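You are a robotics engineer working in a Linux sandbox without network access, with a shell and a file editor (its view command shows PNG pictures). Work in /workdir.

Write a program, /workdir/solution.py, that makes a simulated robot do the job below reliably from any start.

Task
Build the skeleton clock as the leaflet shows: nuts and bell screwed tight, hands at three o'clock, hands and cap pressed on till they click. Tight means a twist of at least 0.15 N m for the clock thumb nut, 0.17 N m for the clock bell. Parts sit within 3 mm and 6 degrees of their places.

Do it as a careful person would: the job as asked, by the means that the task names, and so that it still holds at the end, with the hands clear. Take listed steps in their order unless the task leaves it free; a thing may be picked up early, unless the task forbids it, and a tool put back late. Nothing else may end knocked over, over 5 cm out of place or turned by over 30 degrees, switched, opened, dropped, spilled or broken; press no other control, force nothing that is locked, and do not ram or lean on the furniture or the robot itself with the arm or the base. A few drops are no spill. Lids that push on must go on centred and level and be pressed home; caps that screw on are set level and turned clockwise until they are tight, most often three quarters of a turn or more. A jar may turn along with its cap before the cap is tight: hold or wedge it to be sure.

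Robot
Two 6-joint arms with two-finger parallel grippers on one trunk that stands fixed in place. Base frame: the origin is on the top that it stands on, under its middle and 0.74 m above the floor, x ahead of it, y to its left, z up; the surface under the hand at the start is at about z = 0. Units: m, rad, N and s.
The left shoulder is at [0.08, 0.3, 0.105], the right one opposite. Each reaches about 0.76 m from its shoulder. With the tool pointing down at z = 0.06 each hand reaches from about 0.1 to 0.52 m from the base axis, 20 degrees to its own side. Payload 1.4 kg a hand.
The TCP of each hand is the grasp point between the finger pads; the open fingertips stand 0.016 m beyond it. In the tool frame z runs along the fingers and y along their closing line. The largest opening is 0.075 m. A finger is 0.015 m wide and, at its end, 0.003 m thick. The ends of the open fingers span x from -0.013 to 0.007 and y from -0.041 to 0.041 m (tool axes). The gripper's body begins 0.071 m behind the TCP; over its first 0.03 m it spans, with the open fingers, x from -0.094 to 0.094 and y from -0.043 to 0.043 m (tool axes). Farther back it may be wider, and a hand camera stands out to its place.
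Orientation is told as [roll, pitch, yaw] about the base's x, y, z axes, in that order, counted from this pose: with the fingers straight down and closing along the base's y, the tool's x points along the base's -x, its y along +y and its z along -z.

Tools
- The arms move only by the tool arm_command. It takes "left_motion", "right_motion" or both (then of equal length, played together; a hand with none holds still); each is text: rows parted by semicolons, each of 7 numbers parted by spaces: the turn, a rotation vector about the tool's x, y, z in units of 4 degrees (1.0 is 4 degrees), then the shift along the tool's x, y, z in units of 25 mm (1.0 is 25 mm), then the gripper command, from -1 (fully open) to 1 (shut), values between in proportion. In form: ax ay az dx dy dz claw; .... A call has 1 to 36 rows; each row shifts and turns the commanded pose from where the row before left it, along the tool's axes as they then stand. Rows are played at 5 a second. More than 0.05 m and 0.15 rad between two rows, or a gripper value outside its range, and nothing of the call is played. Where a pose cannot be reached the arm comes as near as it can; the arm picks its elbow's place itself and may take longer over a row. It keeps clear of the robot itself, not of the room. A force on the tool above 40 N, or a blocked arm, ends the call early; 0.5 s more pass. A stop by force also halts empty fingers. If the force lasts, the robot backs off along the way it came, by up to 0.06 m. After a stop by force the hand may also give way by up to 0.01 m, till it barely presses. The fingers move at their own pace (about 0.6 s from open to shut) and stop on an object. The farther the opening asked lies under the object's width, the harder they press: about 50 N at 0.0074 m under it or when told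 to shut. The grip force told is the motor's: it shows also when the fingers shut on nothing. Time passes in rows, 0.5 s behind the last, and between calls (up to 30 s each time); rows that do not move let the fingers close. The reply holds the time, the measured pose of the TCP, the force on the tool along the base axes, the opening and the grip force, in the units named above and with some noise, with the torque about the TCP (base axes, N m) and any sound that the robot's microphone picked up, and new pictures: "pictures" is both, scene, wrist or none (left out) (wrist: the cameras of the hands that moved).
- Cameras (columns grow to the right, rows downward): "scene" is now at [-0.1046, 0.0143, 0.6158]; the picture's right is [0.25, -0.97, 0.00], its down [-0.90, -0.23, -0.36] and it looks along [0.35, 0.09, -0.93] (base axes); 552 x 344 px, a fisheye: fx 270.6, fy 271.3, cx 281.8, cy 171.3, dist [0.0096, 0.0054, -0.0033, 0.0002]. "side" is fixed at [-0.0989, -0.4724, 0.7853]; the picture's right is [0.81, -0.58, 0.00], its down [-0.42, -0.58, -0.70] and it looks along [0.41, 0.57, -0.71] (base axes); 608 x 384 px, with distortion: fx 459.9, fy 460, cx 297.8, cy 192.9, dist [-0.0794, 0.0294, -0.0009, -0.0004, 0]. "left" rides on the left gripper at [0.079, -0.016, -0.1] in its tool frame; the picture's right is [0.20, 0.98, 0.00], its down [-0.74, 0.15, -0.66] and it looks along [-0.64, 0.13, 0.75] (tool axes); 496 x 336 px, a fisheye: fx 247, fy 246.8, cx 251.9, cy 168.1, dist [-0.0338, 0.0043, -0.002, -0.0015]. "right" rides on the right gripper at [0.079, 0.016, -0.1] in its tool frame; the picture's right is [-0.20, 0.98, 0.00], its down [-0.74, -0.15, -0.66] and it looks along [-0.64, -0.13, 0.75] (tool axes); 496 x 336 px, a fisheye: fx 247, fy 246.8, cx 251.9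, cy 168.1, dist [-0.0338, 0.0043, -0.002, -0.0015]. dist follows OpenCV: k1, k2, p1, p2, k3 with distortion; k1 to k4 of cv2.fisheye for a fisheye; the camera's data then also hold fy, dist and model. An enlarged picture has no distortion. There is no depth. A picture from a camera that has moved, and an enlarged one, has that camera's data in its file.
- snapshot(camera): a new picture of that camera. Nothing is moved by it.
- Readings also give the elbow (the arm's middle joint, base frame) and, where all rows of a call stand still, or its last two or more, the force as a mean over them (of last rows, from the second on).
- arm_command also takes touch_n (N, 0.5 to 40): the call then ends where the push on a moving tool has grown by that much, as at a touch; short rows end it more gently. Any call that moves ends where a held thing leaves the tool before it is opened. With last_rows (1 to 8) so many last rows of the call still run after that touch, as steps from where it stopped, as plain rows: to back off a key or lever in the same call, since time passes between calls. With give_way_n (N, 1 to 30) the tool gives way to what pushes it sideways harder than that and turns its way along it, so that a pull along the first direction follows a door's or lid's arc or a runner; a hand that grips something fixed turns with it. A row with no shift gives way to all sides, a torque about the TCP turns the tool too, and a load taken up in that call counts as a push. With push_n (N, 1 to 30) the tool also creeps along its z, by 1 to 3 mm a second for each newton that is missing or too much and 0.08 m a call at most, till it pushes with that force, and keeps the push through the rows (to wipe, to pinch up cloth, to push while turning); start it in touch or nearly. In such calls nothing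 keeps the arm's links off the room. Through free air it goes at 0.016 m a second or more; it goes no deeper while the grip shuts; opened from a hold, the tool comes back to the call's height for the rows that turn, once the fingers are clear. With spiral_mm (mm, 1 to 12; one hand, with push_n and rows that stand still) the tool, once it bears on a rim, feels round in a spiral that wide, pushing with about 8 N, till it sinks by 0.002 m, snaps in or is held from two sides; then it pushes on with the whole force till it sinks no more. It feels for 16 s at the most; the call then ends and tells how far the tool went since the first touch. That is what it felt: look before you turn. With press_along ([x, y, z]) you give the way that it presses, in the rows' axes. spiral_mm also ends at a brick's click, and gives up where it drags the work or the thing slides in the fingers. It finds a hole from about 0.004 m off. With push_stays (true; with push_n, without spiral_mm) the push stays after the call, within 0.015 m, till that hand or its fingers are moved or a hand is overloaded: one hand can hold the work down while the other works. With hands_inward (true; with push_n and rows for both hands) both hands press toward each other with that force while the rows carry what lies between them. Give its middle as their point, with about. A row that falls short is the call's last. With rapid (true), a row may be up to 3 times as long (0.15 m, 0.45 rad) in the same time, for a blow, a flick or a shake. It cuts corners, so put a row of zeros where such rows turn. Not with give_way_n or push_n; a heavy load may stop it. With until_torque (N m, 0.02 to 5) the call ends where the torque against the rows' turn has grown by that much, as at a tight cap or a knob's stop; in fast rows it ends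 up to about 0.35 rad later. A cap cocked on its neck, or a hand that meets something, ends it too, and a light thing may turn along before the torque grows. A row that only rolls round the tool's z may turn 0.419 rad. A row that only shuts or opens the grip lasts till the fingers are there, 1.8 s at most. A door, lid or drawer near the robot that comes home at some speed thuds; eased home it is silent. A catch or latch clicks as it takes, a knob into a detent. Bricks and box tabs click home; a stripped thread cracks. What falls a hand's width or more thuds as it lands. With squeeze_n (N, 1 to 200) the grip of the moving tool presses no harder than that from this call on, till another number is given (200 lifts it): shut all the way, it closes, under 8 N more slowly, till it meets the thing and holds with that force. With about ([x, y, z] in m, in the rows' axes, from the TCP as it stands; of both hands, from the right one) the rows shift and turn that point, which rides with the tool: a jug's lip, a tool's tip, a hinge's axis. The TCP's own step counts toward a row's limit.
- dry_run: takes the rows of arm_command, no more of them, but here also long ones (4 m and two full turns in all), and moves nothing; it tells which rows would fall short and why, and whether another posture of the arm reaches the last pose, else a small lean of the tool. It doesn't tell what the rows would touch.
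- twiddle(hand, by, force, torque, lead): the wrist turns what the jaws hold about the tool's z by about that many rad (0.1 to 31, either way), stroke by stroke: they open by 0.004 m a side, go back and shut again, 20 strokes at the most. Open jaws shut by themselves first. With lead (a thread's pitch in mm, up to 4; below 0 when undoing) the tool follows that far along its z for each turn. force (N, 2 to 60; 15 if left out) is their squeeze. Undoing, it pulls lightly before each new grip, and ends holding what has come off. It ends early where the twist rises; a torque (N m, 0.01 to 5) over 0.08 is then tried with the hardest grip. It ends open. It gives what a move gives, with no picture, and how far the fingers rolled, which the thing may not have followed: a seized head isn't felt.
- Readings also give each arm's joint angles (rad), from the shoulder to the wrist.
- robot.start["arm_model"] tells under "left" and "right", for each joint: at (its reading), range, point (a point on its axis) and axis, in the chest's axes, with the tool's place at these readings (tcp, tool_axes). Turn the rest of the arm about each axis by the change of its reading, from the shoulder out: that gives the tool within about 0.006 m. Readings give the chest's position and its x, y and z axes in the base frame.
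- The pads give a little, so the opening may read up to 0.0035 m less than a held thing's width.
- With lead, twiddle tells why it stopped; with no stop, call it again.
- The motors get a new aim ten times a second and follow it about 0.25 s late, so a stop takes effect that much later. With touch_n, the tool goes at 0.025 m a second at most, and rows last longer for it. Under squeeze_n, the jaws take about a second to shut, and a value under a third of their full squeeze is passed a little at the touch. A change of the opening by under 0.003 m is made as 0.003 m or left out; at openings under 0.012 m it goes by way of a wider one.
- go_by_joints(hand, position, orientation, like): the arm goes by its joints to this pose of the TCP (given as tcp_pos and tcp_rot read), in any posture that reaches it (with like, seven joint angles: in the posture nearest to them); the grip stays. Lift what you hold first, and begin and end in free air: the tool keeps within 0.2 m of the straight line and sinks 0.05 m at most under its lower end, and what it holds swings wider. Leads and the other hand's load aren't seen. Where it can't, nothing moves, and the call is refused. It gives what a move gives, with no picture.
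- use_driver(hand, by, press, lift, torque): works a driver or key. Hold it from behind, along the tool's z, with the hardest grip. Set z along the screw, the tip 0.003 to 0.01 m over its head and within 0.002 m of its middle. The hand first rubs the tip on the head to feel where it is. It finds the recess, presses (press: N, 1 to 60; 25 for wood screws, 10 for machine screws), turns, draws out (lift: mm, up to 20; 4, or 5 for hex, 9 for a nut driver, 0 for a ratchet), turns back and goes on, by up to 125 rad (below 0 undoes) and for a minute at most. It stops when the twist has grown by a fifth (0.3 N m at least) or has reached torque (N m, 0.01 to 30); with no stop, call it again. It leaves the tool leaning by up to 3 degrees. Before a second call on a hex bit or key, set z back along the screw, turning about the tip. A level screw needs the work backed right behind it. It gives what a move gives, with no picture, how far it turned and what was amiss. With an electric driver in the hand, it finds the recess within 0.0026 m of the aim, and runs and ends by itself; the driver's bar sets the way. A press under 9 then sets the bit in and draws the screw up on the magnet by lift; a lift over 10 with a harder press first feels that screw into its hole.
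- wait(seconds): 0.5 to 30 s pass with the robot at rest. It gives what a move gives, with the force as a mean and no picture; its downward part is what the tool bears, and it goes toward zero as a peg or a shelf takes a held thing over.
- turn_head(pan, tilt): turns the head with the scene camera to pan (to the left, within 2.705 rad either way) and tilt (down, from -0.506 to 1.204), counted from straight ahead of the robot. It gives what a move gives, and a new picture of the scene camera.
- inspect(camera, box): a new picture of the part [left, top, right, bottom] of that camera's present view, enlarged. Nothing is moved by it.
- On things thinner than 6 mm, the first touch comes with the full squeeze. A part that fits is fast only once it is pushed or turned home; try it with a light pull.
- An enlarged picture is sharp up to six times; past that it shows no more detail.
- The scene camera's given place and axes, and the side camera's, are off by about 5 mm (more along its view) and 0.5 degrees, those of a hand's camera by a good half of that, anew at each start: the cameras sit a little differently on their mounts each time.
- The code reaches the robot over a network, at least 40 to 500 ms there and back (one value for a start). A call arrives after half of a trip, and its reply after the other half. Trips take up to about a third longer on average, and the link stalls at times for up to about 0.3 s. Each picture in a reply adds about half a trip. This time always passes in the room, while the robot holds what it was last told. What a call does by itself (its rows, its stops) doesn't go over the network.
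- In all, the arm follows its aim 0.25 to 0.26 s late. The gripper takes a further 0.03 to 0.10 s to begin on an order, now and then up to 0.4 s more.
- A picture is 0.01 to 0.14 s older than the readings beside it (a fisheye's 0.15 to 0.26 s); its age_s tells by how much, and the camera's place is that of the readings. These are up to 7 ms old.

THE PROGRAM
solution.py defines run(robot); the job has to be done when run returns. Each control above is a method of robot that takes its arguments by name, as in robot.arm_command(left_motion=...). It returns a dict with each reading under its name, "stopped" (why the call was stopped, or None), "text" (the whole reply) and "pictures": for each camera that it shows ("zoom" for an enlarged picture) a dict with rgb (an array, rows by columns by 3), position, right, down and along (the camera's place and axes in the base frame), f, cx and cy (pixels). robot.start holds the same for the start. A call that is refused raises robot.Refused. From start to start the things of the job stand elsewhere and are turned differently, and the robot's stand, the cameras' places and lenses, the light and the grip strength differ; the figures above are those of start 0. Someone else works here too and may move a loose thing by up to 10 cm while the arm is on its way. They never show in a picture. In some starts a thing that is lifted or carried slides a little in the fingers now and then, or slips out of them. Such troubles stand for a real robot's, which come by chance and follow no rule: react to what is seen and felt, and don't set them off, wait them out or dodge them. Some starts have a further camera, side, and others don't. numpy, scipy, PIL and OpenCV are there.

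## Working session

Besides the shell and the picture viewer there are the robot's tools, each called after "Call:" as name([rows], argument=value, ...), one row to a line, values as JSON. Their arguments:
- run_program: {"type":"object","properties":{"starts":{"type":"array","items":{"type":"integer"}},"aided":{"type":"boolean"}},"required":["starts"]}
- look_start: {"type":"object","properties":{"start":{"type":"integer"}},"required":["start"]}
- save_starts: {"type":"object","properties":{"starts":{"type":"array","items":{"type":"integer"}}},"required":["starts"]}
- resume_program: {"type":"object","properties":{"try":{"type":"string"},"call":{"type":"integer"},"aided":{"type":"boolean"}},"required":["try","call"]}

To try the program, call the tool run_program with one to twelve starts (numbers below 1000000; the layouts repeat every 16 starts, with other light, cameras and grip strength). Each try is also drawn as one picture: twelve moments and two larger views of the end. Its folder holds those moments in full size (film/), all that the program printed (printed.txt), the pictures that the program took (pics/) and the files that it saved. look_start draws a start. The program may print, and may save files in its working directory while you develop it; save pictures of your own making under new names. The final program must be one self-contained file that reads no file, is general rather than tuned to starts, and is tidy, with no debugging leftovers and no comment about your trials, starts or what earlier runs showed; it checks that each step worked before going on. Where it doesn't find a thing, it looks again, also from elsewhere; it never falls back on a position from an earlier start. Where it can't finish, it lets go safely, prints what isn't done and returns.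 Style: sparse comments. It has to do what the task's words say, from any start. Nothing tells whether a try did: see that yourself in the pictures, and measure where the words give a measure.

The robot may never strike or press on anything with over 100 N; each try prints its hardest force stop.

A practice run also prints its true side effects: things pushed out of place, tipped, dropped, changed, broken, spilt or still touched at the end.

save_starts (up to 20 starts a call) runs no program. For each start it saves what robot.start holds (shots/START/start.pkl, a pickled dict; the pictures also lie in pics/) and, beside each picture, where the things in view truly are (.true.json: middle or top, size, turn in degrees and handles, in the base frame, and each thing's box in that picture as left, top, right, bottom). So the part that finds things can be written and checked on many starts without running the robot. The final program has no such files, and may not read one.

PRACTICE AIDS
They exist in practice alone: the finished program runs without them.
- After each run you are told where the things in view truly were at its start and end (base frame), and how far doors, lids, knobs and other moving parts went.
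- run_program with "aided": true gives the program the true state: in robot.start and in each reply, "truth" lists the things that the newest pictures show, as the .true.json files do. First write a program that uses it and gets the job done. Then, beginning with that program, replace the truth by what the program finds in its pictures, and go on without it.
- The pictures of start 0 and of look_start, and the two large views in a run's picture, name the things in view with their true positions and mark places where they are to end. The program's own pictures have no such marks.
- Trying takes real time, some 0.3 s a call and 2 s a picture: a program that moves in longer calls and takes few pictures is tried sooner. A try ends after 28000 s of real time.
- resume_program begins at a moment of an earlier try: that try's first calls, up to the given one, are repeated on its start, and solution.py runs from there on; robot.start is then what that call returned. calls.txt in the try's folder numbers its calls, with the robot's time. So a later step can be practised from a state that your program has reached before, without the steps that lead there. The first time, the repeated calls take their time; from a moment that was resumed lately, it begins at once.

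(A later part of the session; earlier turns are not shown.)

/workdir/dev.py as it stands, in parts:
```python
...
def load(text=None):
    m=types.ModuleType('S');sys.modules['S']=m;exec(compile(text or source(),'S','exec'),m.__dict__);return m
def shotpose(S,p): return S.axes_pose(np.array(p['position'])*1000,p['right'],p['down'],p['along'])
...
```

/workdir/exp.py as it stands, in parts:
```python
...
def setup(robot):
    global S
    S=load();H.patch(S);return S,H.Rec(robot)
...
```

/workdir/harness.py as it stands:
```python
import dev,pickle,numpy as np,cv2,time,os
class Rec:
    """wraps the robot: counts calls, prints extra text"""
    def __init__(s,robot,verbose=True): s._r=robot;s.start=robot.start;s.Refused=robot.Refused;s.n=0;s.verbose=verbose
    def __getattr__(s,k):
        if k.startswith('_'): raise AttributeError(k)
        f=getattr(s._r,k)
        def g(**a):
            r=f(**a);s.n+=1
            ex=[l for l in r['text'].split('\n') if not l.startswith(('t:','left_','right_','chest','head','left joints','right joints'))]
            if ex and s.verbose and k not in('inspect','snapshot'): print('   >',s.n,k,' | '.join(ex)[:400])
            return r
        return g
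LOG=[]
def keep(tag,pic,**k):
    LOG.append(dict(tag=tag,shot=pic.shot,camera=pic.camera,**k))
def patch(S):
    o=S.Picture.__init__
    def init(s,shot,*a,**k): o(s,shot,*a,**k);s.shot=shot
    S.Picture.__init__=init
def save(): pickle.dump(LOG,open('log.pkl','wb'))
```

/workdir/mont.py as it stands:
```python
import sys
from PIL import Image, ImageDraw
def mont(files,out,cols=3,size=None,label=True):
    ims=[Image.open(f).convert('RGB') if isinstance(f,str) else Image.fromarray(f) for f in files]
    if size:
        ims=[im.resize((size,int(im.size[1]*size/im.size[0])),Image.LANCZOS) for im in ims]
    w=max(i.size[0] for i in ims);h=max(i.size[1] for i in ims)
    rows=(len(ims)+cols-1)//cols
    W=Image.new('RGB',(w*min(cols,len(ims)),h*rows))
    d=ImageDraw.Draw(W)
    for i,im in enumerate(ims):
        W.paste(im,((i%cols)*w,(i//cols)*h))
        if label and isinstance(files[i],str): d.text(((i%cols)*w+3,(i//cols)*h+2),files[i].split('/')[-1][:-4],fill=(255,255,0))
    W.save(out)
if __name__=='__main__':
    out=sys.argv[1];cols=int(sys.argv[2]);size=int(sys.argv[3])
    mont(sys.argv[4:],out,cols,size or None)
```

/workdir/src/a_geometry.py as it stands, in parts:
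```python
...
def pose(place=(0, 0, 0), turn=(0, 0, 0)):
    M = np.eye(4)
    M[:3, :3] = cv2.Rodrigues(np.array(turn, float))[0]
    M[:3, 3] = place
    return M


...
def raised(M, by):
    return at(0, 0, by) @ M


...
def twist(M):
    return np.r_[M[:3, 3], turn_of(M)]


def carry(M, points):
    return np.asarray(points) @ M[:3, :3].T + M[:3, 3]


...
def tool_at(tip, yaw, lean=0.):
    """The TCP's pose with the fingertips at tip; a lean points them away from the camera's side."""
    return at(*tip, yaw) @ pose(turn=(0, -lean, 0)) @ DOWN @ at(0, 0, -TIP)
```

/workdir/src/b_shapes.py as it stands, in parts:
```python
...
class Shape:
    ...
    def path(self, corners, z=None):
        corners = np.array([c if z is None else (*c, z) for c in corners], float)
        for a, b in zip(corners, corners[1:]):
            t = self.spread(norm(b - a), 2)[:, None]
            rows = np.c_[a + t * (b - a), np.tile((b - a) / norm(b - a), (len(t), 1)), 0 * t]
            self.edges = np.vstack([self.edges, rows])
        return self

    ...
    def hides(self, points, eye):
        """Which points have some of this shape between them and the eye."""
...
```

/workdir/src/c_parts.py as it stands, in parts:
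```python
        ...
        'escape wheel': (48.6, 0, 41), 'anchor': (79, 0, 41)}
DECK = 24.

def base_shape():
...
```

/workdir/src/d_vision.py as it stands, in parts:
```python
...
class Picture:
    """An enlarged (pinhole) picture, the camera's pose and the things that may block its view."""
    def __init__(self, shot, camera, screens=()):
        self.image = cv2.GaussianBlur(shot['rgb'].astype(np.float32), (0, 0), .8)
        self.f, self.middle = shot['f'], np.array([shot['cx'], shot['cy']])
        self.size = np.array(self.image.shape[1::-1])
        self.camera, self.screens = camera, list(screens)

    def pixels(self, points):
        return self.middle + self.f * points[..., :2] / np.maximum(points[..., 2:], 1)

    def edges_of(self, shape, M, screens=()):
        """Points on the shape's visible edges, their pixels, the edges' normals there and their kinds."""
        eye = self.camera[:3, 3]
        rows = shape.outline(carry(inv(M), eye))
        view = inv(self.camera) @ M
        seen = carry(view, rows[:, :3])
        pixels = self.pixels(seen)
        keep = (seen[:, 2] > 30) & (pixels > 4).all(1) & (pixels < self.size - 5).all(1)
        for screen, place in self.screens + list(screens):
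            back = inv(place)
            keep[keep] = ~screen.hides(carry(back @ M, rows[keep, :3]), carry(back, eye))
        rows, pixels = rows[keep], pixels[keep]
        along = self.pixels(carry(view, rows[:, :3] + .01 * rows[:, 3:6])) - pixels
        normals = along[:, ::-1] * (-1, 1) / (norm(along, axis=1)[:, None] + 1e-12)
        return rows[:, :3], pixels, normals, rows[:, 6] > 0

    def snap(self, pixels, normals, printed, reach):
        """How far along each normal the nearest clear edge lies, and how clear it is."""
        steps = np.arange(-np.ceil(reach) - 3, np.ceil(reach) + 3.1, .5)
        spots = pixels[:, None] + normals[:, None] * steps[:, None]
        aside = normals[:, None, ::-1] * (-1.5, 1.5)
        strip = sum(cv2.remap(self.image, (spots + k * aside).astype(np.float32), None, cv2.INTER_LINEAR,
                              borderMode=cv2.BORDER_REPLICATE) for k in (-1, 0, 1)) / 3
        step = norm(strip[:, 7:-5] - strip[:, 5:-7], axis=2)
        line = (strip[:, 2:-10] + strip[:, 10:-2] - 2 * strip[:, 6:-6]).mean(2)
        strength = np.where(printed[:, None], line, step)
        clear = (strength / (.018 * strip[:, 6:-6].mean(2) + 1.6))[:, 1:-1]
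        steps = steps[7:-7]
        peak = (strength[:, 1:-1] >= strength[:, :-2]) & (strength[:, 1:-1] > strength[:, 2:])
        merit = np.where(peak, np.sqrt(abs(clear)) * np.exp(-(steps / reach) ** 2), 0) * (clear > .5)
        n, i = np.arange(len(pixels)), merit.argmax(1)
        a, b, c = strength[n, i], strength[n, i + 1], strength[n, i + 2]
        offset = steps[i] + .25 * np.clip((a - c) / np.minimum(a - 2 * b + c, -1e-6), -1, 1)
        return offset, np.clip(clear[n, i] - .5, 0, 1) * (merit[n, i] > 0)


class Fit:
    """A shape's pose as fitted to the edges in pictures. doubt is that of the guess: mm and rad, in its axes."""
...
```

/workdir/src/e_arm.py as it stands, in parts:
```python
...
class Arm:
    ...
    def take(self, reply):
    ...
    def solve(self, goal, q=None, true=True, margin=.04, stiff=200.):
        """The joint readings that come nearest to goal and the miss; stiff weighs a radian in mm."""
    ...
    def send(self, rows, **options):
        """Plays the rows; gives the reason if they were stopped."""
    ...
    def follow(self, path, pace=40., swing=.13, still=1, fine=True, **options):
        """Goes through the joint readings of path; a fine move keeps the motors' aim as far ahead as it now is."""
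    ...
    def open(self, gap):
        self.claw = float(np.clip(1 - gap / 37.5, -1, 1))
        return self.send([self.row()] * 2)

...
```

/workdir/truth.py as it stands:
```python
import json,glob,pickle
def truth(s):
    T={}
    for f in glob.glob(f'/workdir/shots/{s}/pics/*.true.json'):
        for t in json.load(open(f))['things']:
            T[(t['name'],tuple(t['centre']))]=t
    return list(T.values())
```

View /workdir/v/a.png

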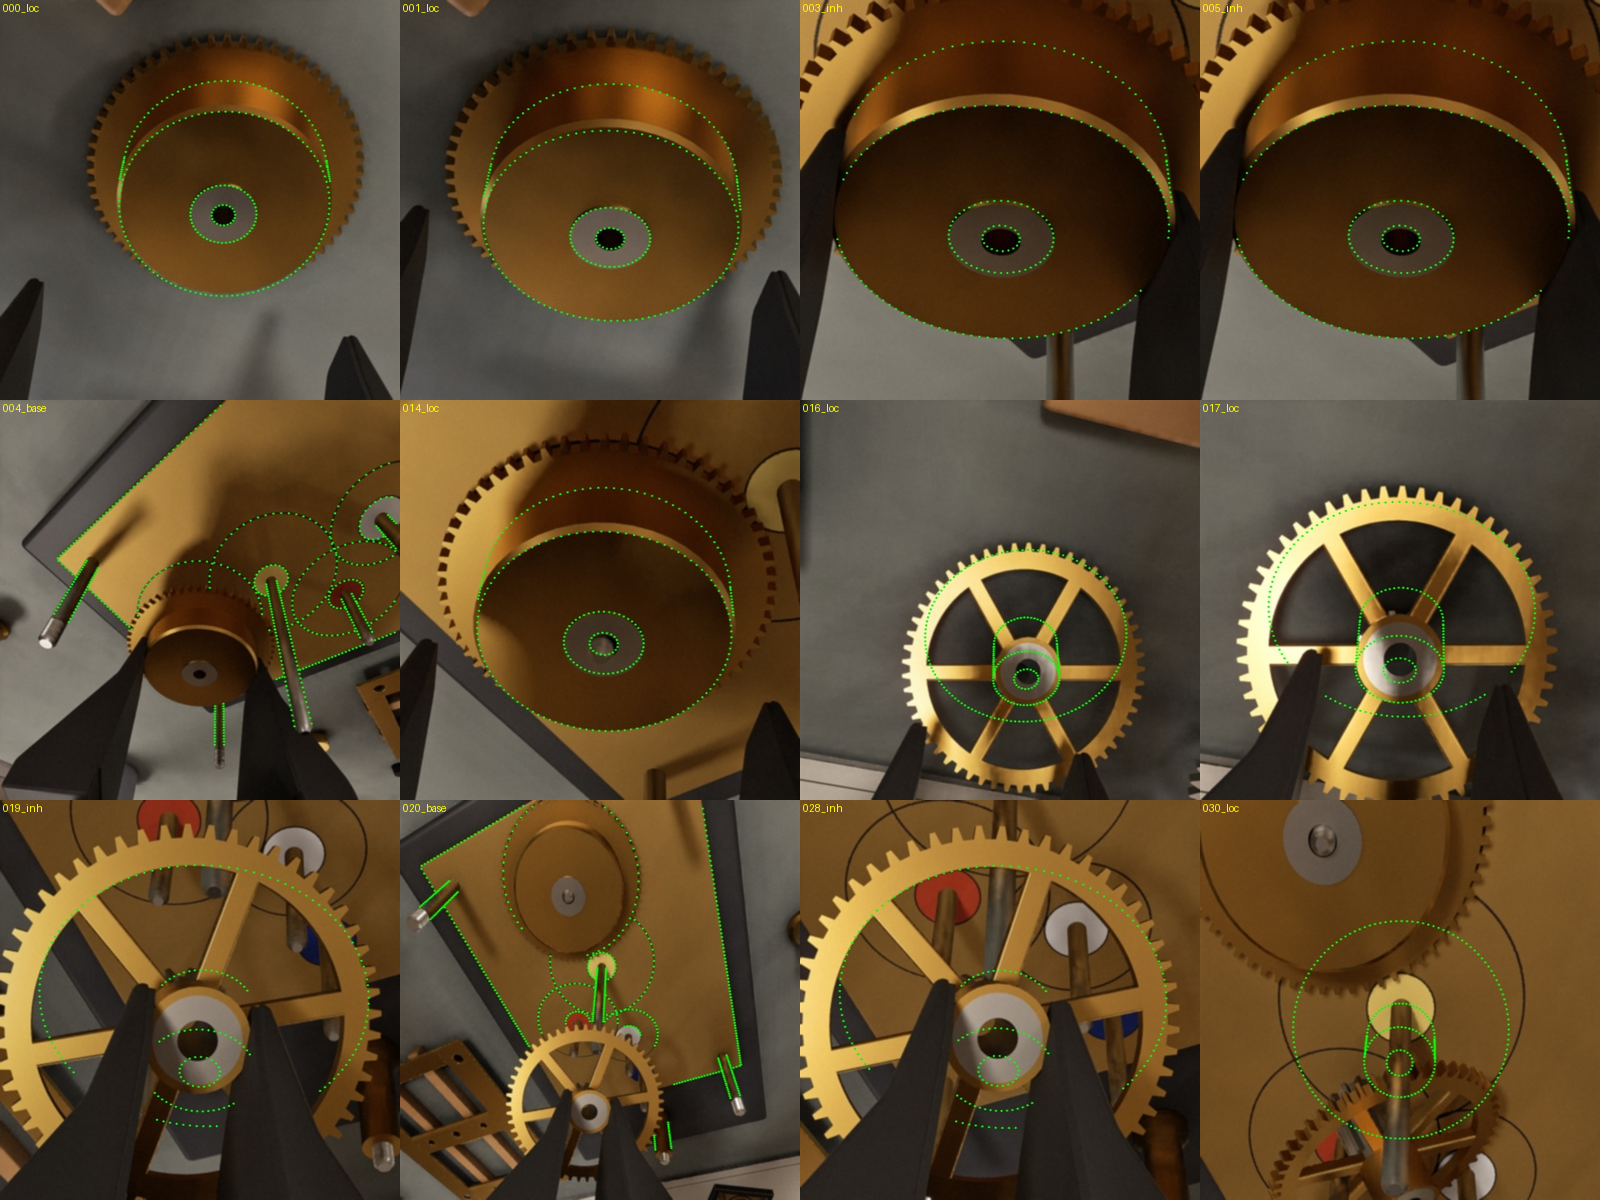

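View /workdir/runs/012_start0/film.png

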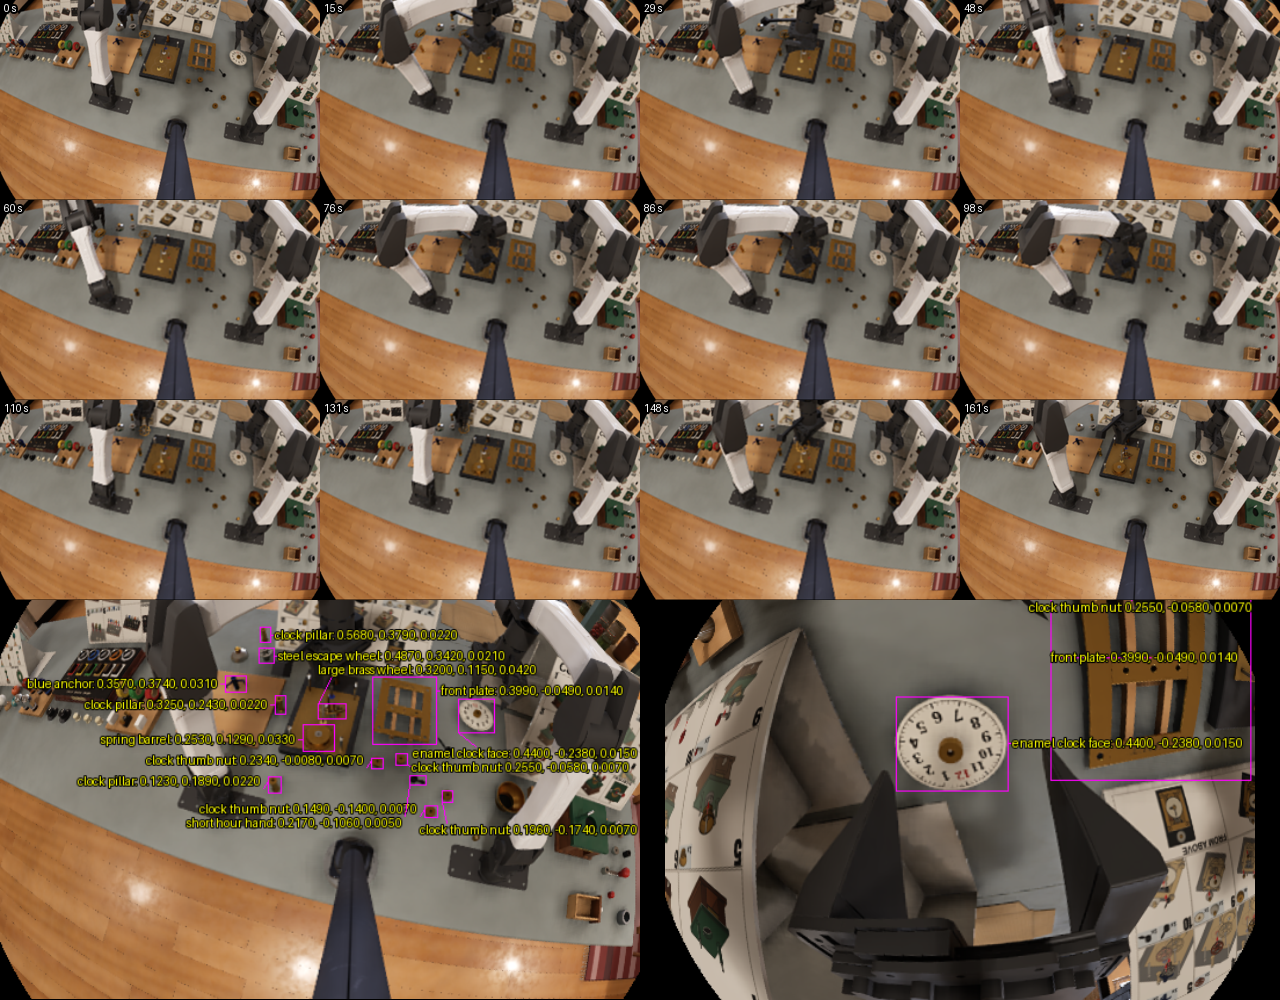

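```bash
cd /workdir/runs/012_start0; sed -n 62,82p calls.txt | cut -c1-260; ls film; sed -n 2p printed.txt | cut -c240-
```

```text
62 101.4 s arm_command
63 101.9 s inspect
64 102.5 s inspect
65 104.4 s arm_command
66 110.2 s arm_command
67 111.5 s arm_command
68 112.0 s inspect
69 114.7 s arm_command
70 116.0 s arm_command
71 117.3 s arm_command
72 117.8 s inspect
73 119.4 s arm_command
74 120.7 s arm_command
75 122.1 s arm_command
76 123.6 s arm_command
77 125.0 s arm_command
78 126.3 s arm_command
79 127.6 s arm_command
80 129.3 s arm_command
81 130.9 s arm_command
82 131.3 s inspect
00_0s.png
01_15s.png
02_29s.png
03_48s.png
04_60s.png
05_76s.png
06_86s.png
07_98s.png
08_110s.png
09_131s.png
10_148s.png
11_161s.png
), np.float64(1.498)]
```

```bash
cd /workdir; python3 - <<'E'
import glob,numpy as np
from PIL import Image
from mont import mont
fs=sorted(glob.glob('runs/012_start0/film/*.png'));print(Image.open(fs[0]).size)
W=Image.open(fs[0]).size[0]/552
mont([np.array(Image.open(f).convert('RGB').crop([int(k*W) for k in(215,25,285,95)]).resize((250,250),Image.BICUBIC)) for f in fs[:10]],'v/a.png',5)
E
```

```text
(640, 400)
```

View /workdir/v/a.png

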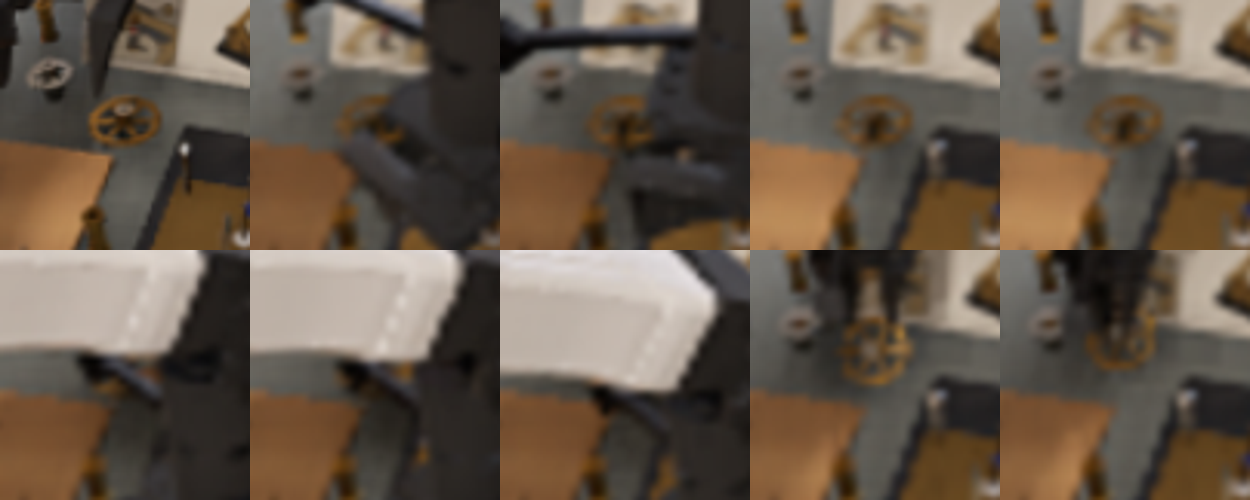

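```bash
cd /workdir; cat > solution.py <<'E'
import sys; sys.path.insert(0,'/workdir')
from exp import *
def run(robot):
    S,robot=setup(robot);L=S.Arm(robot,'left')
    def lag(tag):
        d=L.aim[:3,3]-L.reading[:3,3];qa=L.solve(L.aim,L.q,true=False,margin=-.2)[0]
        print(f'{tag:14s}{L.reply["t"]:6.1f}',d,'dq',(qa-L.q)*1000,'F',L.force)
    def go(G,**k): L.follow([L.solve(G,L.q)[0]],fine=False,**k)
    def wait(t): L.take(robot.wait(seconds=t));lag('  wait')
    np.set_printoptions(precision=1)
    G=S.tool_at([290,130,130],-.6,.2);go(S.raised(L.tool,30));go(G);lag('long')
    for t in(.5,1,2,5): wait(t)
    for ax in range(3):
        for d in(1,2,3,2,1,0):
            go(S.pose(np.eye(3)[ax]*d)@G);lag(f'step {ax} {d}')
        wait(2)
    for d in((10,0,0),(-10,0,0),(0,10,0),(0,-10,0),(0,0,10)):
        go(S.pose(d)@G);go(G);lag(f'from {d}');wait(2)
    def wig(amp,dirn):
        P=[S.pose(np.array(dirn)*a)@G for a in amp]+[G];Rs=[L.aim]+P
        L.send([L.row(S.inv(a)@b) for a,b in zip(Rs,Rs[1:])]+[L.row()]);L.aim=G
    for d in((10,0,0),(0,-10,0),(0,0,10)):
        go(S.pose(d)@G);wig([0,0,-4,-4,3,3,-2,-2,1,1,-.5],(.6,.6,.6));lag(f'wig {d}')
E
```

```text
(no output)
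```

Call:
run_program(starts=[0])

```text
start 0: the program ran to its end; ended at 92 s after 48 calls; force stops 0; side effects: none; picture: runs/013_start0/film.png
truly, at the start (base frame, m): spring barrel middle [0.433, 0.533, 0.008], turned -98.0 degrees; large brass wheel middle [0.451, 0.261, 0.017], turned -78.0 degrees; copper wheel middle [0.313, 0.51, 0.019], turned 5.0 degrees; steel escape wheel middle [0.487, 0.342, 0.021], turned 39.0 degrees; blue anchor middle [0.357, 0.374, 0.031], turned -57.0 degrees; clock pillar middle [0.568, 0.379, 0.022], turned -91.0 degrees; clock pillar middle [0.123, 0.189, 0.022], turned -168.0 degrees; clock pillar middle [0.301, 0.44, 0.032], turned 16.0 degrees; clock pillar middle [0.325, 0.243, 0.022], turned 53.0 degrees; front plate middle [0.399, -0.049, 0.014], turned -88.0 degrees; enamel clock face middle [0.44, -0.238, 0.015], turned -83.0 degrees; clock thumb nut middle [0.234, -0.008, 0.007], turned -46.0 degrees; clock thumb nut middle [0.255, -0.058, 0.007], turned -97.0 degrees; clock thumb nut middle [0.149, -0.14, 0.007], turned 91.0 degrees; clock thumb nut middle [0.196, -0.174, 0.007], turned 27.0 degrees; short hour hand middle [0.217, -0.106, 0.005], turned -90.0 degrees
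truly, at the end (base frame, m): spring barrel middle [0.433, 0.533, 0.008], turned -98.0 degrees; large brass wheel middle [0.451, 0.261, 0.017], turned -78.0 degrees; copper wheel middle [0.313, 0.51, 0.019], turned 5.0 degrees; steel escape wheel middle [0.487, 0.342, 0.021], turned 39.0 degrees; blue anchor middle [0.357, 0.374, 0.031], turned -57.0 degrees; clock pillar middle [0.568, 0.379, 0.022], turned -91.0 degrees; clock pillar middle [0.123, 0.189, 0.022], turned -168.0 degrees; clock pillar middle [0.301, 0.44, 0.032], turned 16.0 degrees; clock pillar middle [0.325, 0.243, 0.022], turned 53.0 degrees; front plate middle [0.399, -0.049, 0.014], turned -88.0 degrees; enamel clock face middle [0.44, -0.238, 0.015], turned -83.0 degrees; clock thumb nut middle [0.234, -0.008, 0.007], turned -46.0 degrees; clock thumb nut middle [0.255, -0.058, 0.007], turned -97.0 degrees; clock thumb nut middle [0.149, -0.14, 0.007], turned 91.0 degrees; clock thumb nut middle [0.196, -0.174, 0.007], turned 27.0 degrees; short hour hand middle [0.217, -0.106, 0.005], turned -90.0 degrees
  4.7] F [ 2.2 -1.5  1.8]
step 1 1        28.1 [ 0.7  0.6 -0.4] dq [-0.1 -4.8  6.7 -7.7  5.6  1.8] F [ 4.1 -2.8  2.7]
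step 1 2        29.5 [1.  0.8 0.4] dq [-1.2 -6.   4.7 -6.6  5.  -1.2] F [ 4.2 -4.9  2.5]
step 1 3        30.8 [1.  0.7 0.7] dq [-0.8 -5.6  3.1 -5.4  4.5 -3.8] F [ 3.6 -3.8  3.6]
step 1 2        32.1 [1.  0.4 0.8] dq [-0.1 -4.9  2.1 -5.   5.4  0.8] F [ 0.3 -0.7 -0.9]
step 1 1        33.5 [ 1.3 -0.1  0.7] dq [ 0.6 -2.9  0.4 -5.3  5.8  2.5] F [ 0.6 -0.2 -1.5]
step 1 0        34.8 [ 1.8 -0.8  0.7] dq [ 1.5  0.2 -2.8 -5.2  6.   3.4] F [ 0.7  0.9 -1.6]
  wait          37.7 [ 1.7 -0.7  0.5] dq [ 1.5 -0.4 -1.4 -6.   5.9  3.3] F [ 0.6  0.5 -1.3]
step 2 1        39.0 [-0.1 -0.  -0.2] dq [ 3.  -1.2  2.1 -1.7  6.   4.9] F [-2.9  3.7 -2.7]
step 2 2        40.4 [-0.6  0.3  0.3] dq [ 3.2  0.5 -1.7  4.4  5.9  5.1] F [-3.9  3.5 -3.2]
step 2 3        41.7 [-0.8  0.8  0.2] dq [ 2.2 -0.4 -0.4  5.   5.7  4.1] F [-3.  3. -4.]
step 2 2        43.0 [-0.7  0.7 -0.7] dq [ 2.3 -1.1  3.9  0.4  5.8  4.2] F [ 0.7 -0.8  2.3]
step 2 1        44.4 [-0.4  0.6 -1.4] dq [ 1.9 -0.2  5.8 -2.4  5.7  3.9] F [ 1.4 -0.5  3.5]
step 2 0        45.7 [ 1.  -0.1 -0.5] dq [ 1.1 -1.4  3.6 -7.   6.2  5. ] F [ 1.9 -0.3  3.2]
  wait          48.6 [ 1.1 -0.1 -0.3] dq [ 0.9 -1.1  2.4 -6.2  6.1  4.8] F [ 1.5 -0.1  2.4]
from (10, 0, 0)  51.3 [ 0.4 -0.4  0.3] dq [ 2.5 -3.3  2.4 -4.9  6.   9.3] F [ 4.9 -2.9  3.5]
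  wait          54.2 [ 0.8 -0.6  0.6] dq [ 2.3 -3.4  1.3 -5.7  6.   9. ] F [ 5.  -2.6  2.4]
from (-10, 0, 0)  57.0 [ 1.8 -0.  -0.8] dq [-0.5  4.4 -1.3 -4.   3.6 -7.3] F [-4.9  3.  -3. ]
  wait          60.0 [ 1.6  0.1 -0.9] dq [-0.4  5.4 -1.9 -2.3  3.5 -7.2] F [-4.6  2.3 -3.1]
from (0, 10, 0)  62.6 [ 1.7 -1.1  0.8] dq [ 0.1  2.3 -5.4 -2.8  2.6  6.9] F [-4.6  3.6 -2.7]
  wait          65.5 [ 1.5 -1.   0.6] dq [ 0.2  2.3 -4.6 -2.6  2.6  7. ] F [-3.9  3.4 -2.9]
from (0, -10, 0)  68.2 [0.5 0.8 1.1] dq [ 0.  -5.4  1.3 -1.8  4.1 -5.9] F [ 4.5 -3.8  2.4]
  wait          71.1 [0.6 0.7 1.2] dq [ 0.1 -4.8  0.3 -1.4  4.1 -5.8] F [ 4.  -3.7  2.2]
from (0, 0, 10)  73.8 [ 1.6 -0.1 -0.2] dq [ -0.8  -4.2   5.3 -11.    2.3  -5.8] F [ 5.  -3.7  3.4]
  wait          76.7 [ 1.2 -0.   0.1] dq [-0.3 -3.7  3.6 -7.8  2.3 -5.3] F [ 3.5 -3.1  2.5]
wig (10, 0, 0)  81.6 [0.7 0.2 0.9] dq [ 0.4 -1.7 -1.7 -0.5  4.2  0.4] F [ 3.8 -3.   1.2]
wig (0, -10, 0)  86.5 [-0.  -0.3  0.7] dq [ 3.3 -3.7  1.1 -2.3  4.4  1.3] F [ 0.4  0.  -0.1]
wig (0, 0, 10)  91.4 [0.9 0.2 1. ] dq [ 0.1 -2.  -1.8 -1.1  4.2  0. ] F [ 4.5 -3.5  3. ]
```

```bash
cd /workdir; cat runs/013_start0/printed.txt | head -30
```

```text
long             3.6 [ 2.8  0.3 -0.2] dq [ -2.6  -2.3   3.4 -11.8   8.8   7.2] F [ 4.4 -2.9  3.3]
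  wait           5.1 [ 2.3  0.3 -0.2] dq [ -2.7  -2.9   4.  -10.9   6.3   5.1] F [ 4.  -3.1  2.4]
  wait           7.0 [ 2.4  0.3 -0.2] dq [ -2.9  -2.6   3.7 -10.9   6.3   4.9] F [ 4.  -3.   1.8]
  wait           9.9 [ 2.4  0.2 -0.2] dq [ -2.6  -2.4   3.5 -10.9   6.4   5.2] F [ 3.5 -2.4  1.5]
  wait          15.9 [ 2.5  0.2 -0.2] dq [-2.9 -0.2  1.2 -8.8  6.3  5. ] F [ 2.9 -2.   1.1]
step 0 1        17.2 [ 2.4 -0.4  0.1] dq [-0.8  0.9 -1.2 -7.6  5.9  3. ] F [-3.7  1.1 -1.5]
step 0 2        18.5 [ 2.9 -0.8  0.2] dq [-0.7  3.4 -4.1 -7.1  5.5  1.3] F [-5.5  3.  -3.7]
step 0 3        19.9 [ 3.2 -1.  -0. ] dq [-0.7  6.6 -6.6 -5.8  5.  -0.7] F [-5.1  3.2 -3. ]
step 0 2        21.2 [ 2.1 -0.9 -0. ] dq [ 1.3  3.  -2.9 -5.9  5.4  1.2] F [-5.2  2.1 -2.9]
step 0 1        22.6 [ 1.4 -0.3 -0.4] dq [ 0.9 -0.7  2.4 -7.6  5.8  2.8] F [-1.7  2.5 -2.9]
step 0 0        23.9 [ 0.5 -0.3 -0.5] dq [ 2.7 -2.5  4.7 -7.   6.1  4.6] F [ 1.4 -1.7  1.7]
  wait          26.8 [ 0.6 -0.4 -0.4] dq [ 2.8 -2.9  4.7 -7.6  6.1  4.7] F [ 2.2 -1.5  1.8]
step 1 1        28.1 [ 0.7  0.6 -0.4] dq [-0.1 -4.8  6.7 -7.7  5.6  1.8] F [ 4.1 -2.8  2.7]
step 1 2        29.5 [1.  0.8 0.4] dq [-1.2 -6.   4.7 -6.6  5.  -1.2] F [ 4.2 -4.9  2.5]
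step 1 3        30.8 [1.  0.7 0.7] dq [-0.8 -5.6  3.1 -5.4  4.5 -3.8] F [ 3.6 -3.8  3.6]
step 1 2        32.1 [1.  0.4 0.8] dq [-0.1 -4.9  2.1 -5.   5.4  0.8] F [ 0.3 -0.7 -0.9]
step 1 1        33.5 [ 1.3 -0.1  0.7] dq [ 0.6 -2.9  0.4 -5.3  5.8  2.5] F [ 0.6 -0.2 -1.5]
step 1 0        34.8 [ 1.8 -0.8  0.7] dq [ 1.5  0.2 -2.8 -5.2  6.   3.4] F [ 0.7  0.9 -1.6]
  wait          37.7 [ 1.7 -0.7  0.5] dq [ 1.5 -0.4 -1.4 -6.   5.9  3.3] F [ 0.6  0.5 -1.3]
step 2 1        39.0 [-0.1 -0.  -0.2] dq [ 3.  -1.2  2.1 -1.7  6.   4.9] F [-2.9  3.7 -2.7]
step 2 2        40.4 [-0.6  0.3  0.3] dq [ 3.2  0.5 -1.7  4.4  5.9  5.1] F [-3.9  3.5 -3.2]
step 2 3        41.7 [-0.8  0.8  0.2] dq [ 2.2 -0.4 -0.4  5.   5.7  4.1] F [-3.  3. -4.]
step 2 2        43.0 [-0.7  0.7 -0.7] dq [ 2.3 -1.1  3.9  0.4  5.8  4.2] F [ 0.7 -0.8  2.3]
step 2 1        44.4 [-0.4  0.6 -1.4] dq [ 1.9 -0.2  5.8 -2.4  5.7  3.9] F [ 1.4 -0.5  3.5]
step 2 0        45.7 [ 1.  -0.1 -0.5] dq [ 1.1 -1.4  3.6 -7.   6.2  5. ] F [ 1.9 -0.3  3.2]
  wait          48.6 [ 1.1 -0.1 -0.3] dq [ 0.9 -1.1  2.4 -6.2  6.1  4.8] F [ 1.5 -0.1  2.4]
from (10, 0, 0)  51.3 [ 0.4 -0.4  0.3] dq [ 2.5 -3.3  2.4 -4.9  6.   9.3] F [ 4.9 -2.9  3.5]
  wait          54.2 [ 0.8 -0.6  0.6] dq [ 2.3 -3.4  1.3 -5.7  6.   9. ] F [ 5.  -2.6  2.4]
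from (-10, 0, 0)  57.0 [ 1.8 -0.  -0.8] dq [-0.5  4.4 -1.3 -4.   3.6 -7.3] F [-4.9  3.  -3. ]
  wait          60.0 [ 1.6  0.1 -0.9] dq [-0.4  5.4 -1.9 -2.3  3.5 -7.2] F [-4.6  2.3 -3.1]
```

```bash
cd /workdir
sed -i 's/^DECK = 24\./DECK = 25./' src/c_parts.py
cat > h1.py <<'E'
from dev import *
from truth import truth
from mont import mont
S=load()
def logof(s): return pickle.load(open(f'runs/{"008" if s<8 else "009"}_start{s}/log.pkl','rb'))
if __name__=='__main__':
  rows=[]
  for s in range(0,16):
    P=[(e['tag'],S.Picture(e['pic'],shotpose(S,e['pic']))) for e in logof(s) if e['tag'].startswith('tile')]
    if s==0: print([(t,round(p.f)) for t,p in P])
    T=truth(s);row=[]
    for n in('spring barrel','large brass wheel','copper wheel','steel escape wheel','blue anchor','clock pillar','clock thumb nut','short hour hand'):
        t=[t for t in T if t['name']==n];im=np.zeros((100,100,3),np.uint8);best=-1
        if t:
          c=np.array(t[0]['centre'])*1000
          for tag,p in P:
            if tag!=('tile0' if c[1]<420 and n!='short hour hand' else 'tile1'): continue
            u=p.pixels(S.carry(S.inv(p.camera),c));w=min(u.min(),551-u.max())
            if w>best: best=w;im=cv2.getRectSubPix(p.image,(100,100),tuple(u)).astype(np.uint8)
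        row.append(im)
    rows.append(np.vstack(row))
  mont([np.hstack(rows)],'v/a.png',1)
E
python3 h1.py
```

```text
[('tile0', 950), ('tile0', 1096), ('tile0', 962), ('tile0', 1080), ('tile0', 1198), ('tile0', 1087), ('tile0', 1064), ('tile0', 1150), ('tile0', 1069), ('tile0', 1178), ('tile0', 1159), ('tile0', 988), ('tile0', 1085), ('tile0', 1042), ('tile1', 950), ('tile1', 956), ('tile1', 1080), ('tile1', 1086), ('tile1', 1064), ('tile1', 1067), ('tile1', 1178), ('tile1', 1159), ('tile1', 988), ('tile1', 1085), ('tile1', 1042)]
```

View /workdir/v/a.png

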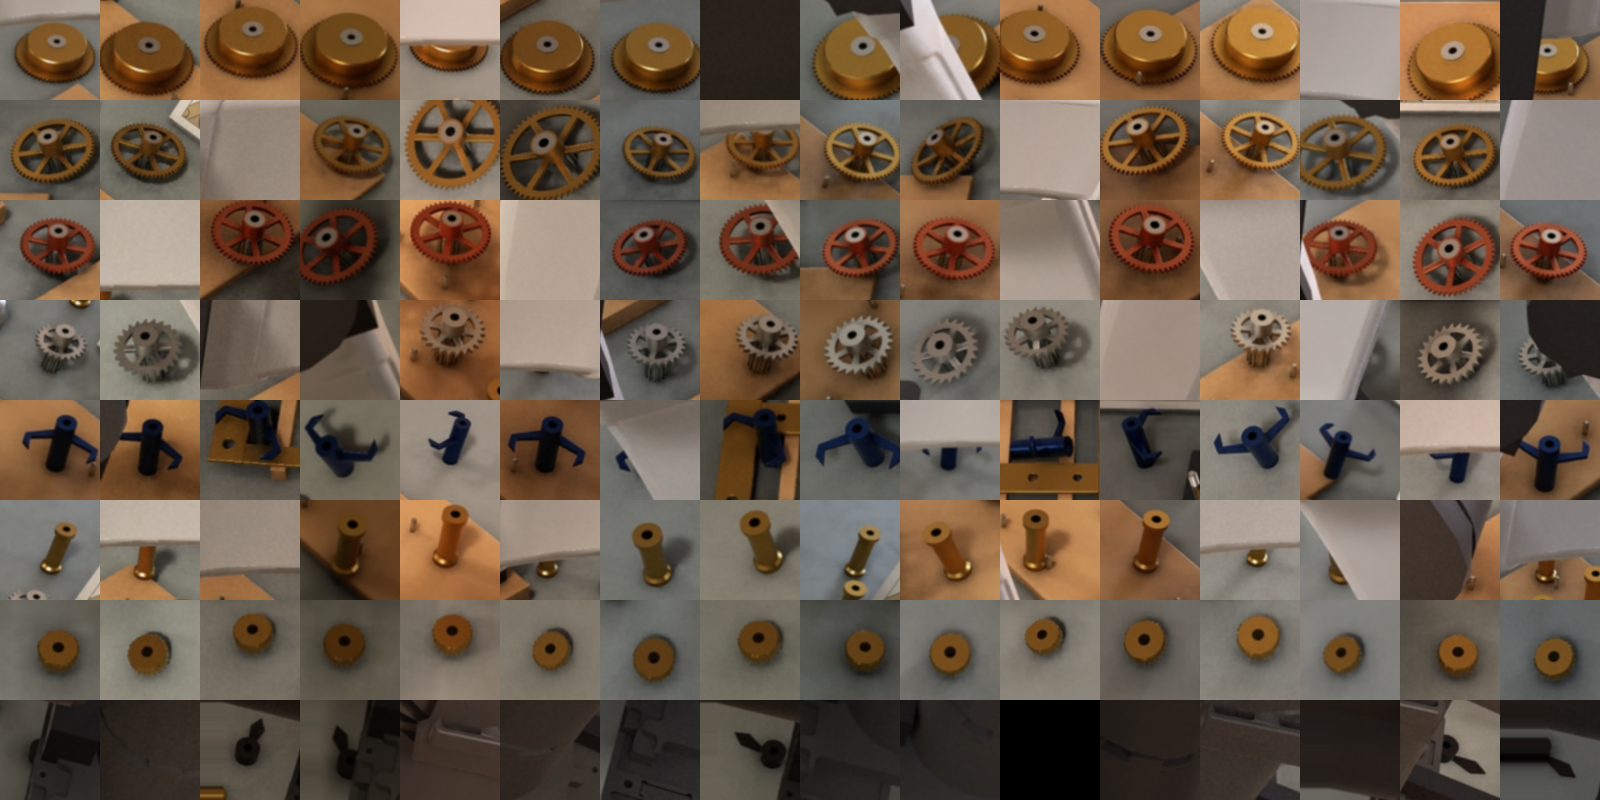

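```bash
cd /workdir; python3 - <<'E'
p='/workdir/src/d_vision.py';s=open(p).read()
s=s.replace('''        self.camera, self.screens = camera, list(screens)
''','''        self.camera, self.screens = camera, list(screens)
        self.maps = {}
''')
s=s.replace('''    def snap(self''','''    def inside(self, points, margin=0):
        seen = carry(inv(self.camera), points)
        pixels = self.pixels(seen)
        return (seen[:, 2] > 30) & (pixels > margin).all(1) & (pixels < self.size - 1 - margin).all(1)

    def edge_maps(self, shrink):
        """For eight directions, how much a shrunk copy looks like an edge of that direction near each pixel."""
        if shrink not in self.maps:
            small = cv2.resize(self.image, None, fx=1 / shrink, fy=1 / shrink, interpolation=cv2.INTER_AREA)
            gx, gy = (cv2.Sobel(small, -1, *k) for k in ((1, 0), (0, 1)))
            a, b = (gx * gx - gy * gy).sum(2), 2 * (gx * gy).sum(2)
            size = np.hypot(a, b) + 1e-6
            strength = np.clip(np.sqrt(size) / (.55 * cv2.blur(small.mean(2), (5, 5)) + 22) - .15, 0, 1)
            maps = [strength * np.maximum(a * np.cos(k) + b * np.sin(k), 0) ** 2 / size ** 2 for k in np.arange(8) * np.pi / 4]
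            maps = np.array([cv2.GaussianBlur(m.astype(np.float32), (0, 0), .7) for m in maps])
            maps -= .7 * cv2.GaussianBlur(maps.mean(0), (0, 0), 2)
            self.maps[shrink] = np.pad(maps, ((0, 0), (1, 1), (1, 1)))
        return self.maps[shrink]

    def scan(self, shape, stance, spots, step):
        """How well the shape's edges match when it is shifted from stance to each spot; step is their spacing."""
        scores = np.zeros(len(spots))
        view = inv(self.camera)
        distance = norm(spots.mean(0) - self.camera[:3, 3])
        cells = np.floor((spots[:, :2] - spots[:, :2].min(0)) / (.25 * distance)) @ (1, 1000)
        for cell in np.unique(cells):
            group = spots[cells == cell]
            M = at(*group.mean(0)) @ stance
            points, _, normals, _ = self.edges_of(shape, M, clip=False)
            every = len(points) // 70 + 1
            bins = np.round(np.arctan2(normals[::every, 1], normals[::every, 0]) * 8 / np.pi).astype(int) % 8
            scale = self.f / carry(view, M[:3, 3])[2]
            shrink = 2 ** max(0., np.round(2 * np.log2(.55 * step * scale)) / 2)
            maps = self.edge_maps(shrink)
            seen = carry(view @ stance, points[::every]).astype(np.float32) + (group @ view[:3, :3].T).astype(np.float32)[:, None]
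            x, y = ((seen[..., k] / seen[..., 2] * float(self.f / shrink) + float((self.middle[k] + .5) / shrink + 1))
                    .clip(0, maps.shape[2 - k] - 1).astype(np.int32) for k in (0, 1))
            scores[cells == cell] = maps[bins, y, x].mean(1)
        return scores

    def snap(self''')
s=s.replace("def edges_of(self, shape, M, screens=()):","def edges_of(self, shape, M, screens=(), clip=True):")
s=s.replace('''        keep = (seen[:, 2] > 30) & (pixels > 4).all(1) & (pixels < self.size - 5).all(1)
        for screen, place in self.screens + list(screens):
            back = inv(place)
            keep[keep] = ~screen.hides(carry(back @ M, rows[keep, :3]), carry(back, eye))
        rows, pixels = rows[keep], pixels[keep]
''','''        if clip:
            keep = self.inside(carry(M, rows[:, :3]), 4)
            for screen, place in self.screens + list(screens):
                back = inv(place)
                keep[keep] = ~screen.hides(carry(back @ M, rows[keep, :3]), carry(back, eye))
            rows, pixels = rows[keep], pixels[keep]
''')
s=s.replace('''        seen = carry(view, rows[:, :3])
        pixels = self.pixels(seen)
        if clip''','''        pixels = self.pixels(carry(view, rows[:, :3]))
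        if clip''')
s+='''def grid(middle, span, step):
    x, y = np.meshgrid(*[np.arange(-k, k + step / 2, step) for k in np.broadcast_to(span, 2)])
    return np.c_[x.ravel() + middle[0], y.ravel() + middle[1], np.zeros(x.size)]


def best_places(picture, shape, stances, spots, step, count, spacing=8.):
    """The best matching poses of the shape, some way apart, among all stances at all spots."""
    scores = np.array([picture.scan(shape, stance, spots, step) for stance in stances])
    which, scores, places = scores.argmax(0), scores.max(0), []
    for _ in range(count):
        i = scores.argmax()
        if scores[i] > 0:
            places.append((scores[i], at(*spots[i]) @ stances[which[i]]))
        scores[norm(spots - spots[i], axis=1) < spacing] = 0
    return places


'''
open(p,'w').write(s)
E
cat > h2.py <<'E'
from h1 import *
import time
base=S.base_shape();ims=[]
for s in range(16):
    P=[S.Picture(e['pic'],shotpose(S,e['pic'])) for e in logof(s) if e['tag']=='tile0']
    for sh,c,z in((base,[300,150,25],25),(S.PLATE.shape,[390,-30,12],12)):
        p=max(P,key=lambda p:-S.norm(p.pixels(S.carry(S.inv(p.camera),c))-276));t=time.time()
        pl=S.best_places(p,sh,[S.at(0,0,z,a) for a in np.radians(np.arange(-24,25,4))],S.grid(c,(90,170),5),5,2,12)
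        f=S.Fit(sh,pl[0][1],[p],[8,8,3,.01,.01,.1],4)
        print(s,[round(float(a),2) for a,_ in pl],S.twist(f.pose)*[1,1,1,57,57,57],round(f.score,2),round(time.time()-t,2),end=' | ')
    print()
E
python3 h2.py
```

```text
0 [0.37, 0.21] [291.44 125.63  27.06  -0.13  -0.08   0.09] 0.87 0.15 | 0 [0.53, 0.34] [385.82 -53.35  13.53  -0.11  -0.07   2.15] 0.91 0.1 | 
1 [0.37, 0.22] [292.84 181.54  20.48  -0.5    0.06   0.13] 0.87 0.12 | 1 [0.51, 0.32] [394.47  -8.58   7.23  -0.18   0.02  10.52] 0.9 0.11 | 
2 [0.4, 0.21] [304.8  228.48  26.1    0.11  -0.53  -0.05] 0.88 0.12 | 2 [0.4, 0.3] [409.82  48.18  13.83   0.1   -0.51  -4.8 ] 0.89 0.11 | 
3 [0.4, 0.2] [293.53 133.78  31.58  -0.13  -0.21  -0.17] 0.84 0.16 | 3 [0.6, 0.35] [344.83 -44.03  18.05  -0.05  -0.11  -4.53] 0.87 0.13 | 
4 [0.43, 0.23] [301.78 128.59  28.48   0.19  -0.66   0.22] 0.87 0.16 | 4 [0.43, 0.3] [399.61 -58.56  15.72   0.14  -0.53   5.59] 0.9 0.12 | 
5 [0.42, 0.22] [295.62 130.42  20.28  -0.32  -0.08   0.22] 0.86 0.13 | 5 [0.56, 0.36] [371.28 -54.38   7.73  -0.07  -0.11   0.27] 0.89 0.11 | 
6 [0.4, 0.22] [287.03 126.19  30.26   0.05   0.15  -0.22] 0.85 0.13 | 6 [0.5, 0.37] [363.29 -52.09  14.82   0.18  -0.01   3.14] 0.87 0.1 | 
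7 [0.41, 0.22] [300.56 224.12  25.62  -0.15  -0.29  -0.56] 0.88 0.13 | 7 [0.55, 0.42] [383.65  50.21  13.71  -0.13  -0.28  -1.73] 0.87 0.11 | 
8 [0.37, 0.22] [293.77 121.42  24.12  -0.23   0.07  -0.18] 0.84 0.13 | 8 [0.52, 0.37] [389.69 -62.26  10.73  -0.09   0.04  -9.  ] 0.9 0.09 | 
9 [0.37, 0.2] [290.28 129.17  28.58  -0.09  -0.05  -0.05] 0.85 0.12 | 9 [0.54, 0.39] [379.29 -45.18  14.92  -0.07   0.03   3.37] 0.9 0.1 | 
10 [0.37, 0.22] [305.5  238.11  20.45   0.22  -0.39   0.39] 0.87 0.19 | 10 [0.55, 0.38] [375.34  60.49   7.45   0.19  -0.34   0.1 ] 0.89 0.11 | 
11 [0.38, 0.23] [298.36 131.89  28.54   0.07  -0.19  -0.12] 0.85 0.14 | 11 [0.51, 0.35] [381.5  -47.71  15.07  -0.    -0.28   6.62] 0.91 0.11 | 
12 [0.38, 0.21] [300.84 125.2   28.19  -0.07  -0.43  -0.25] 0.86 0.14 | 12 [0.47, 0.35] [395.33 -66.46  15.91  -0.09  -0.47  -0.68] 0.9 0.11 | 
13 [0.41, 0.22] [290.56 235.46  26.18   0.28   0.03   0.43] 0.87 0.14 | 13 [0.53, 0.38] [384.62  67.97  11.97   0.25   0.09   0.2 ] 0.88 0.11 | 
14 [0.26, 0.23] [289.66  75.4   24.11  -0.41   0.04   0.05] 0.89 0.13 | 14 [0.46, 0.36] [ 379.72 -119.86   10.64   -0.25   -0.02   14.38] 0.91 0.11 | 
15 [0.38, 0.25] [289.15 229.2   16.98  -0.8    0.27   0.43] 0.86 0.13 | 15 [0.56, 0.37] [365.44  44.3    5.8   -0.73   0.17   0.41] 0.93 0.11 | 
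```

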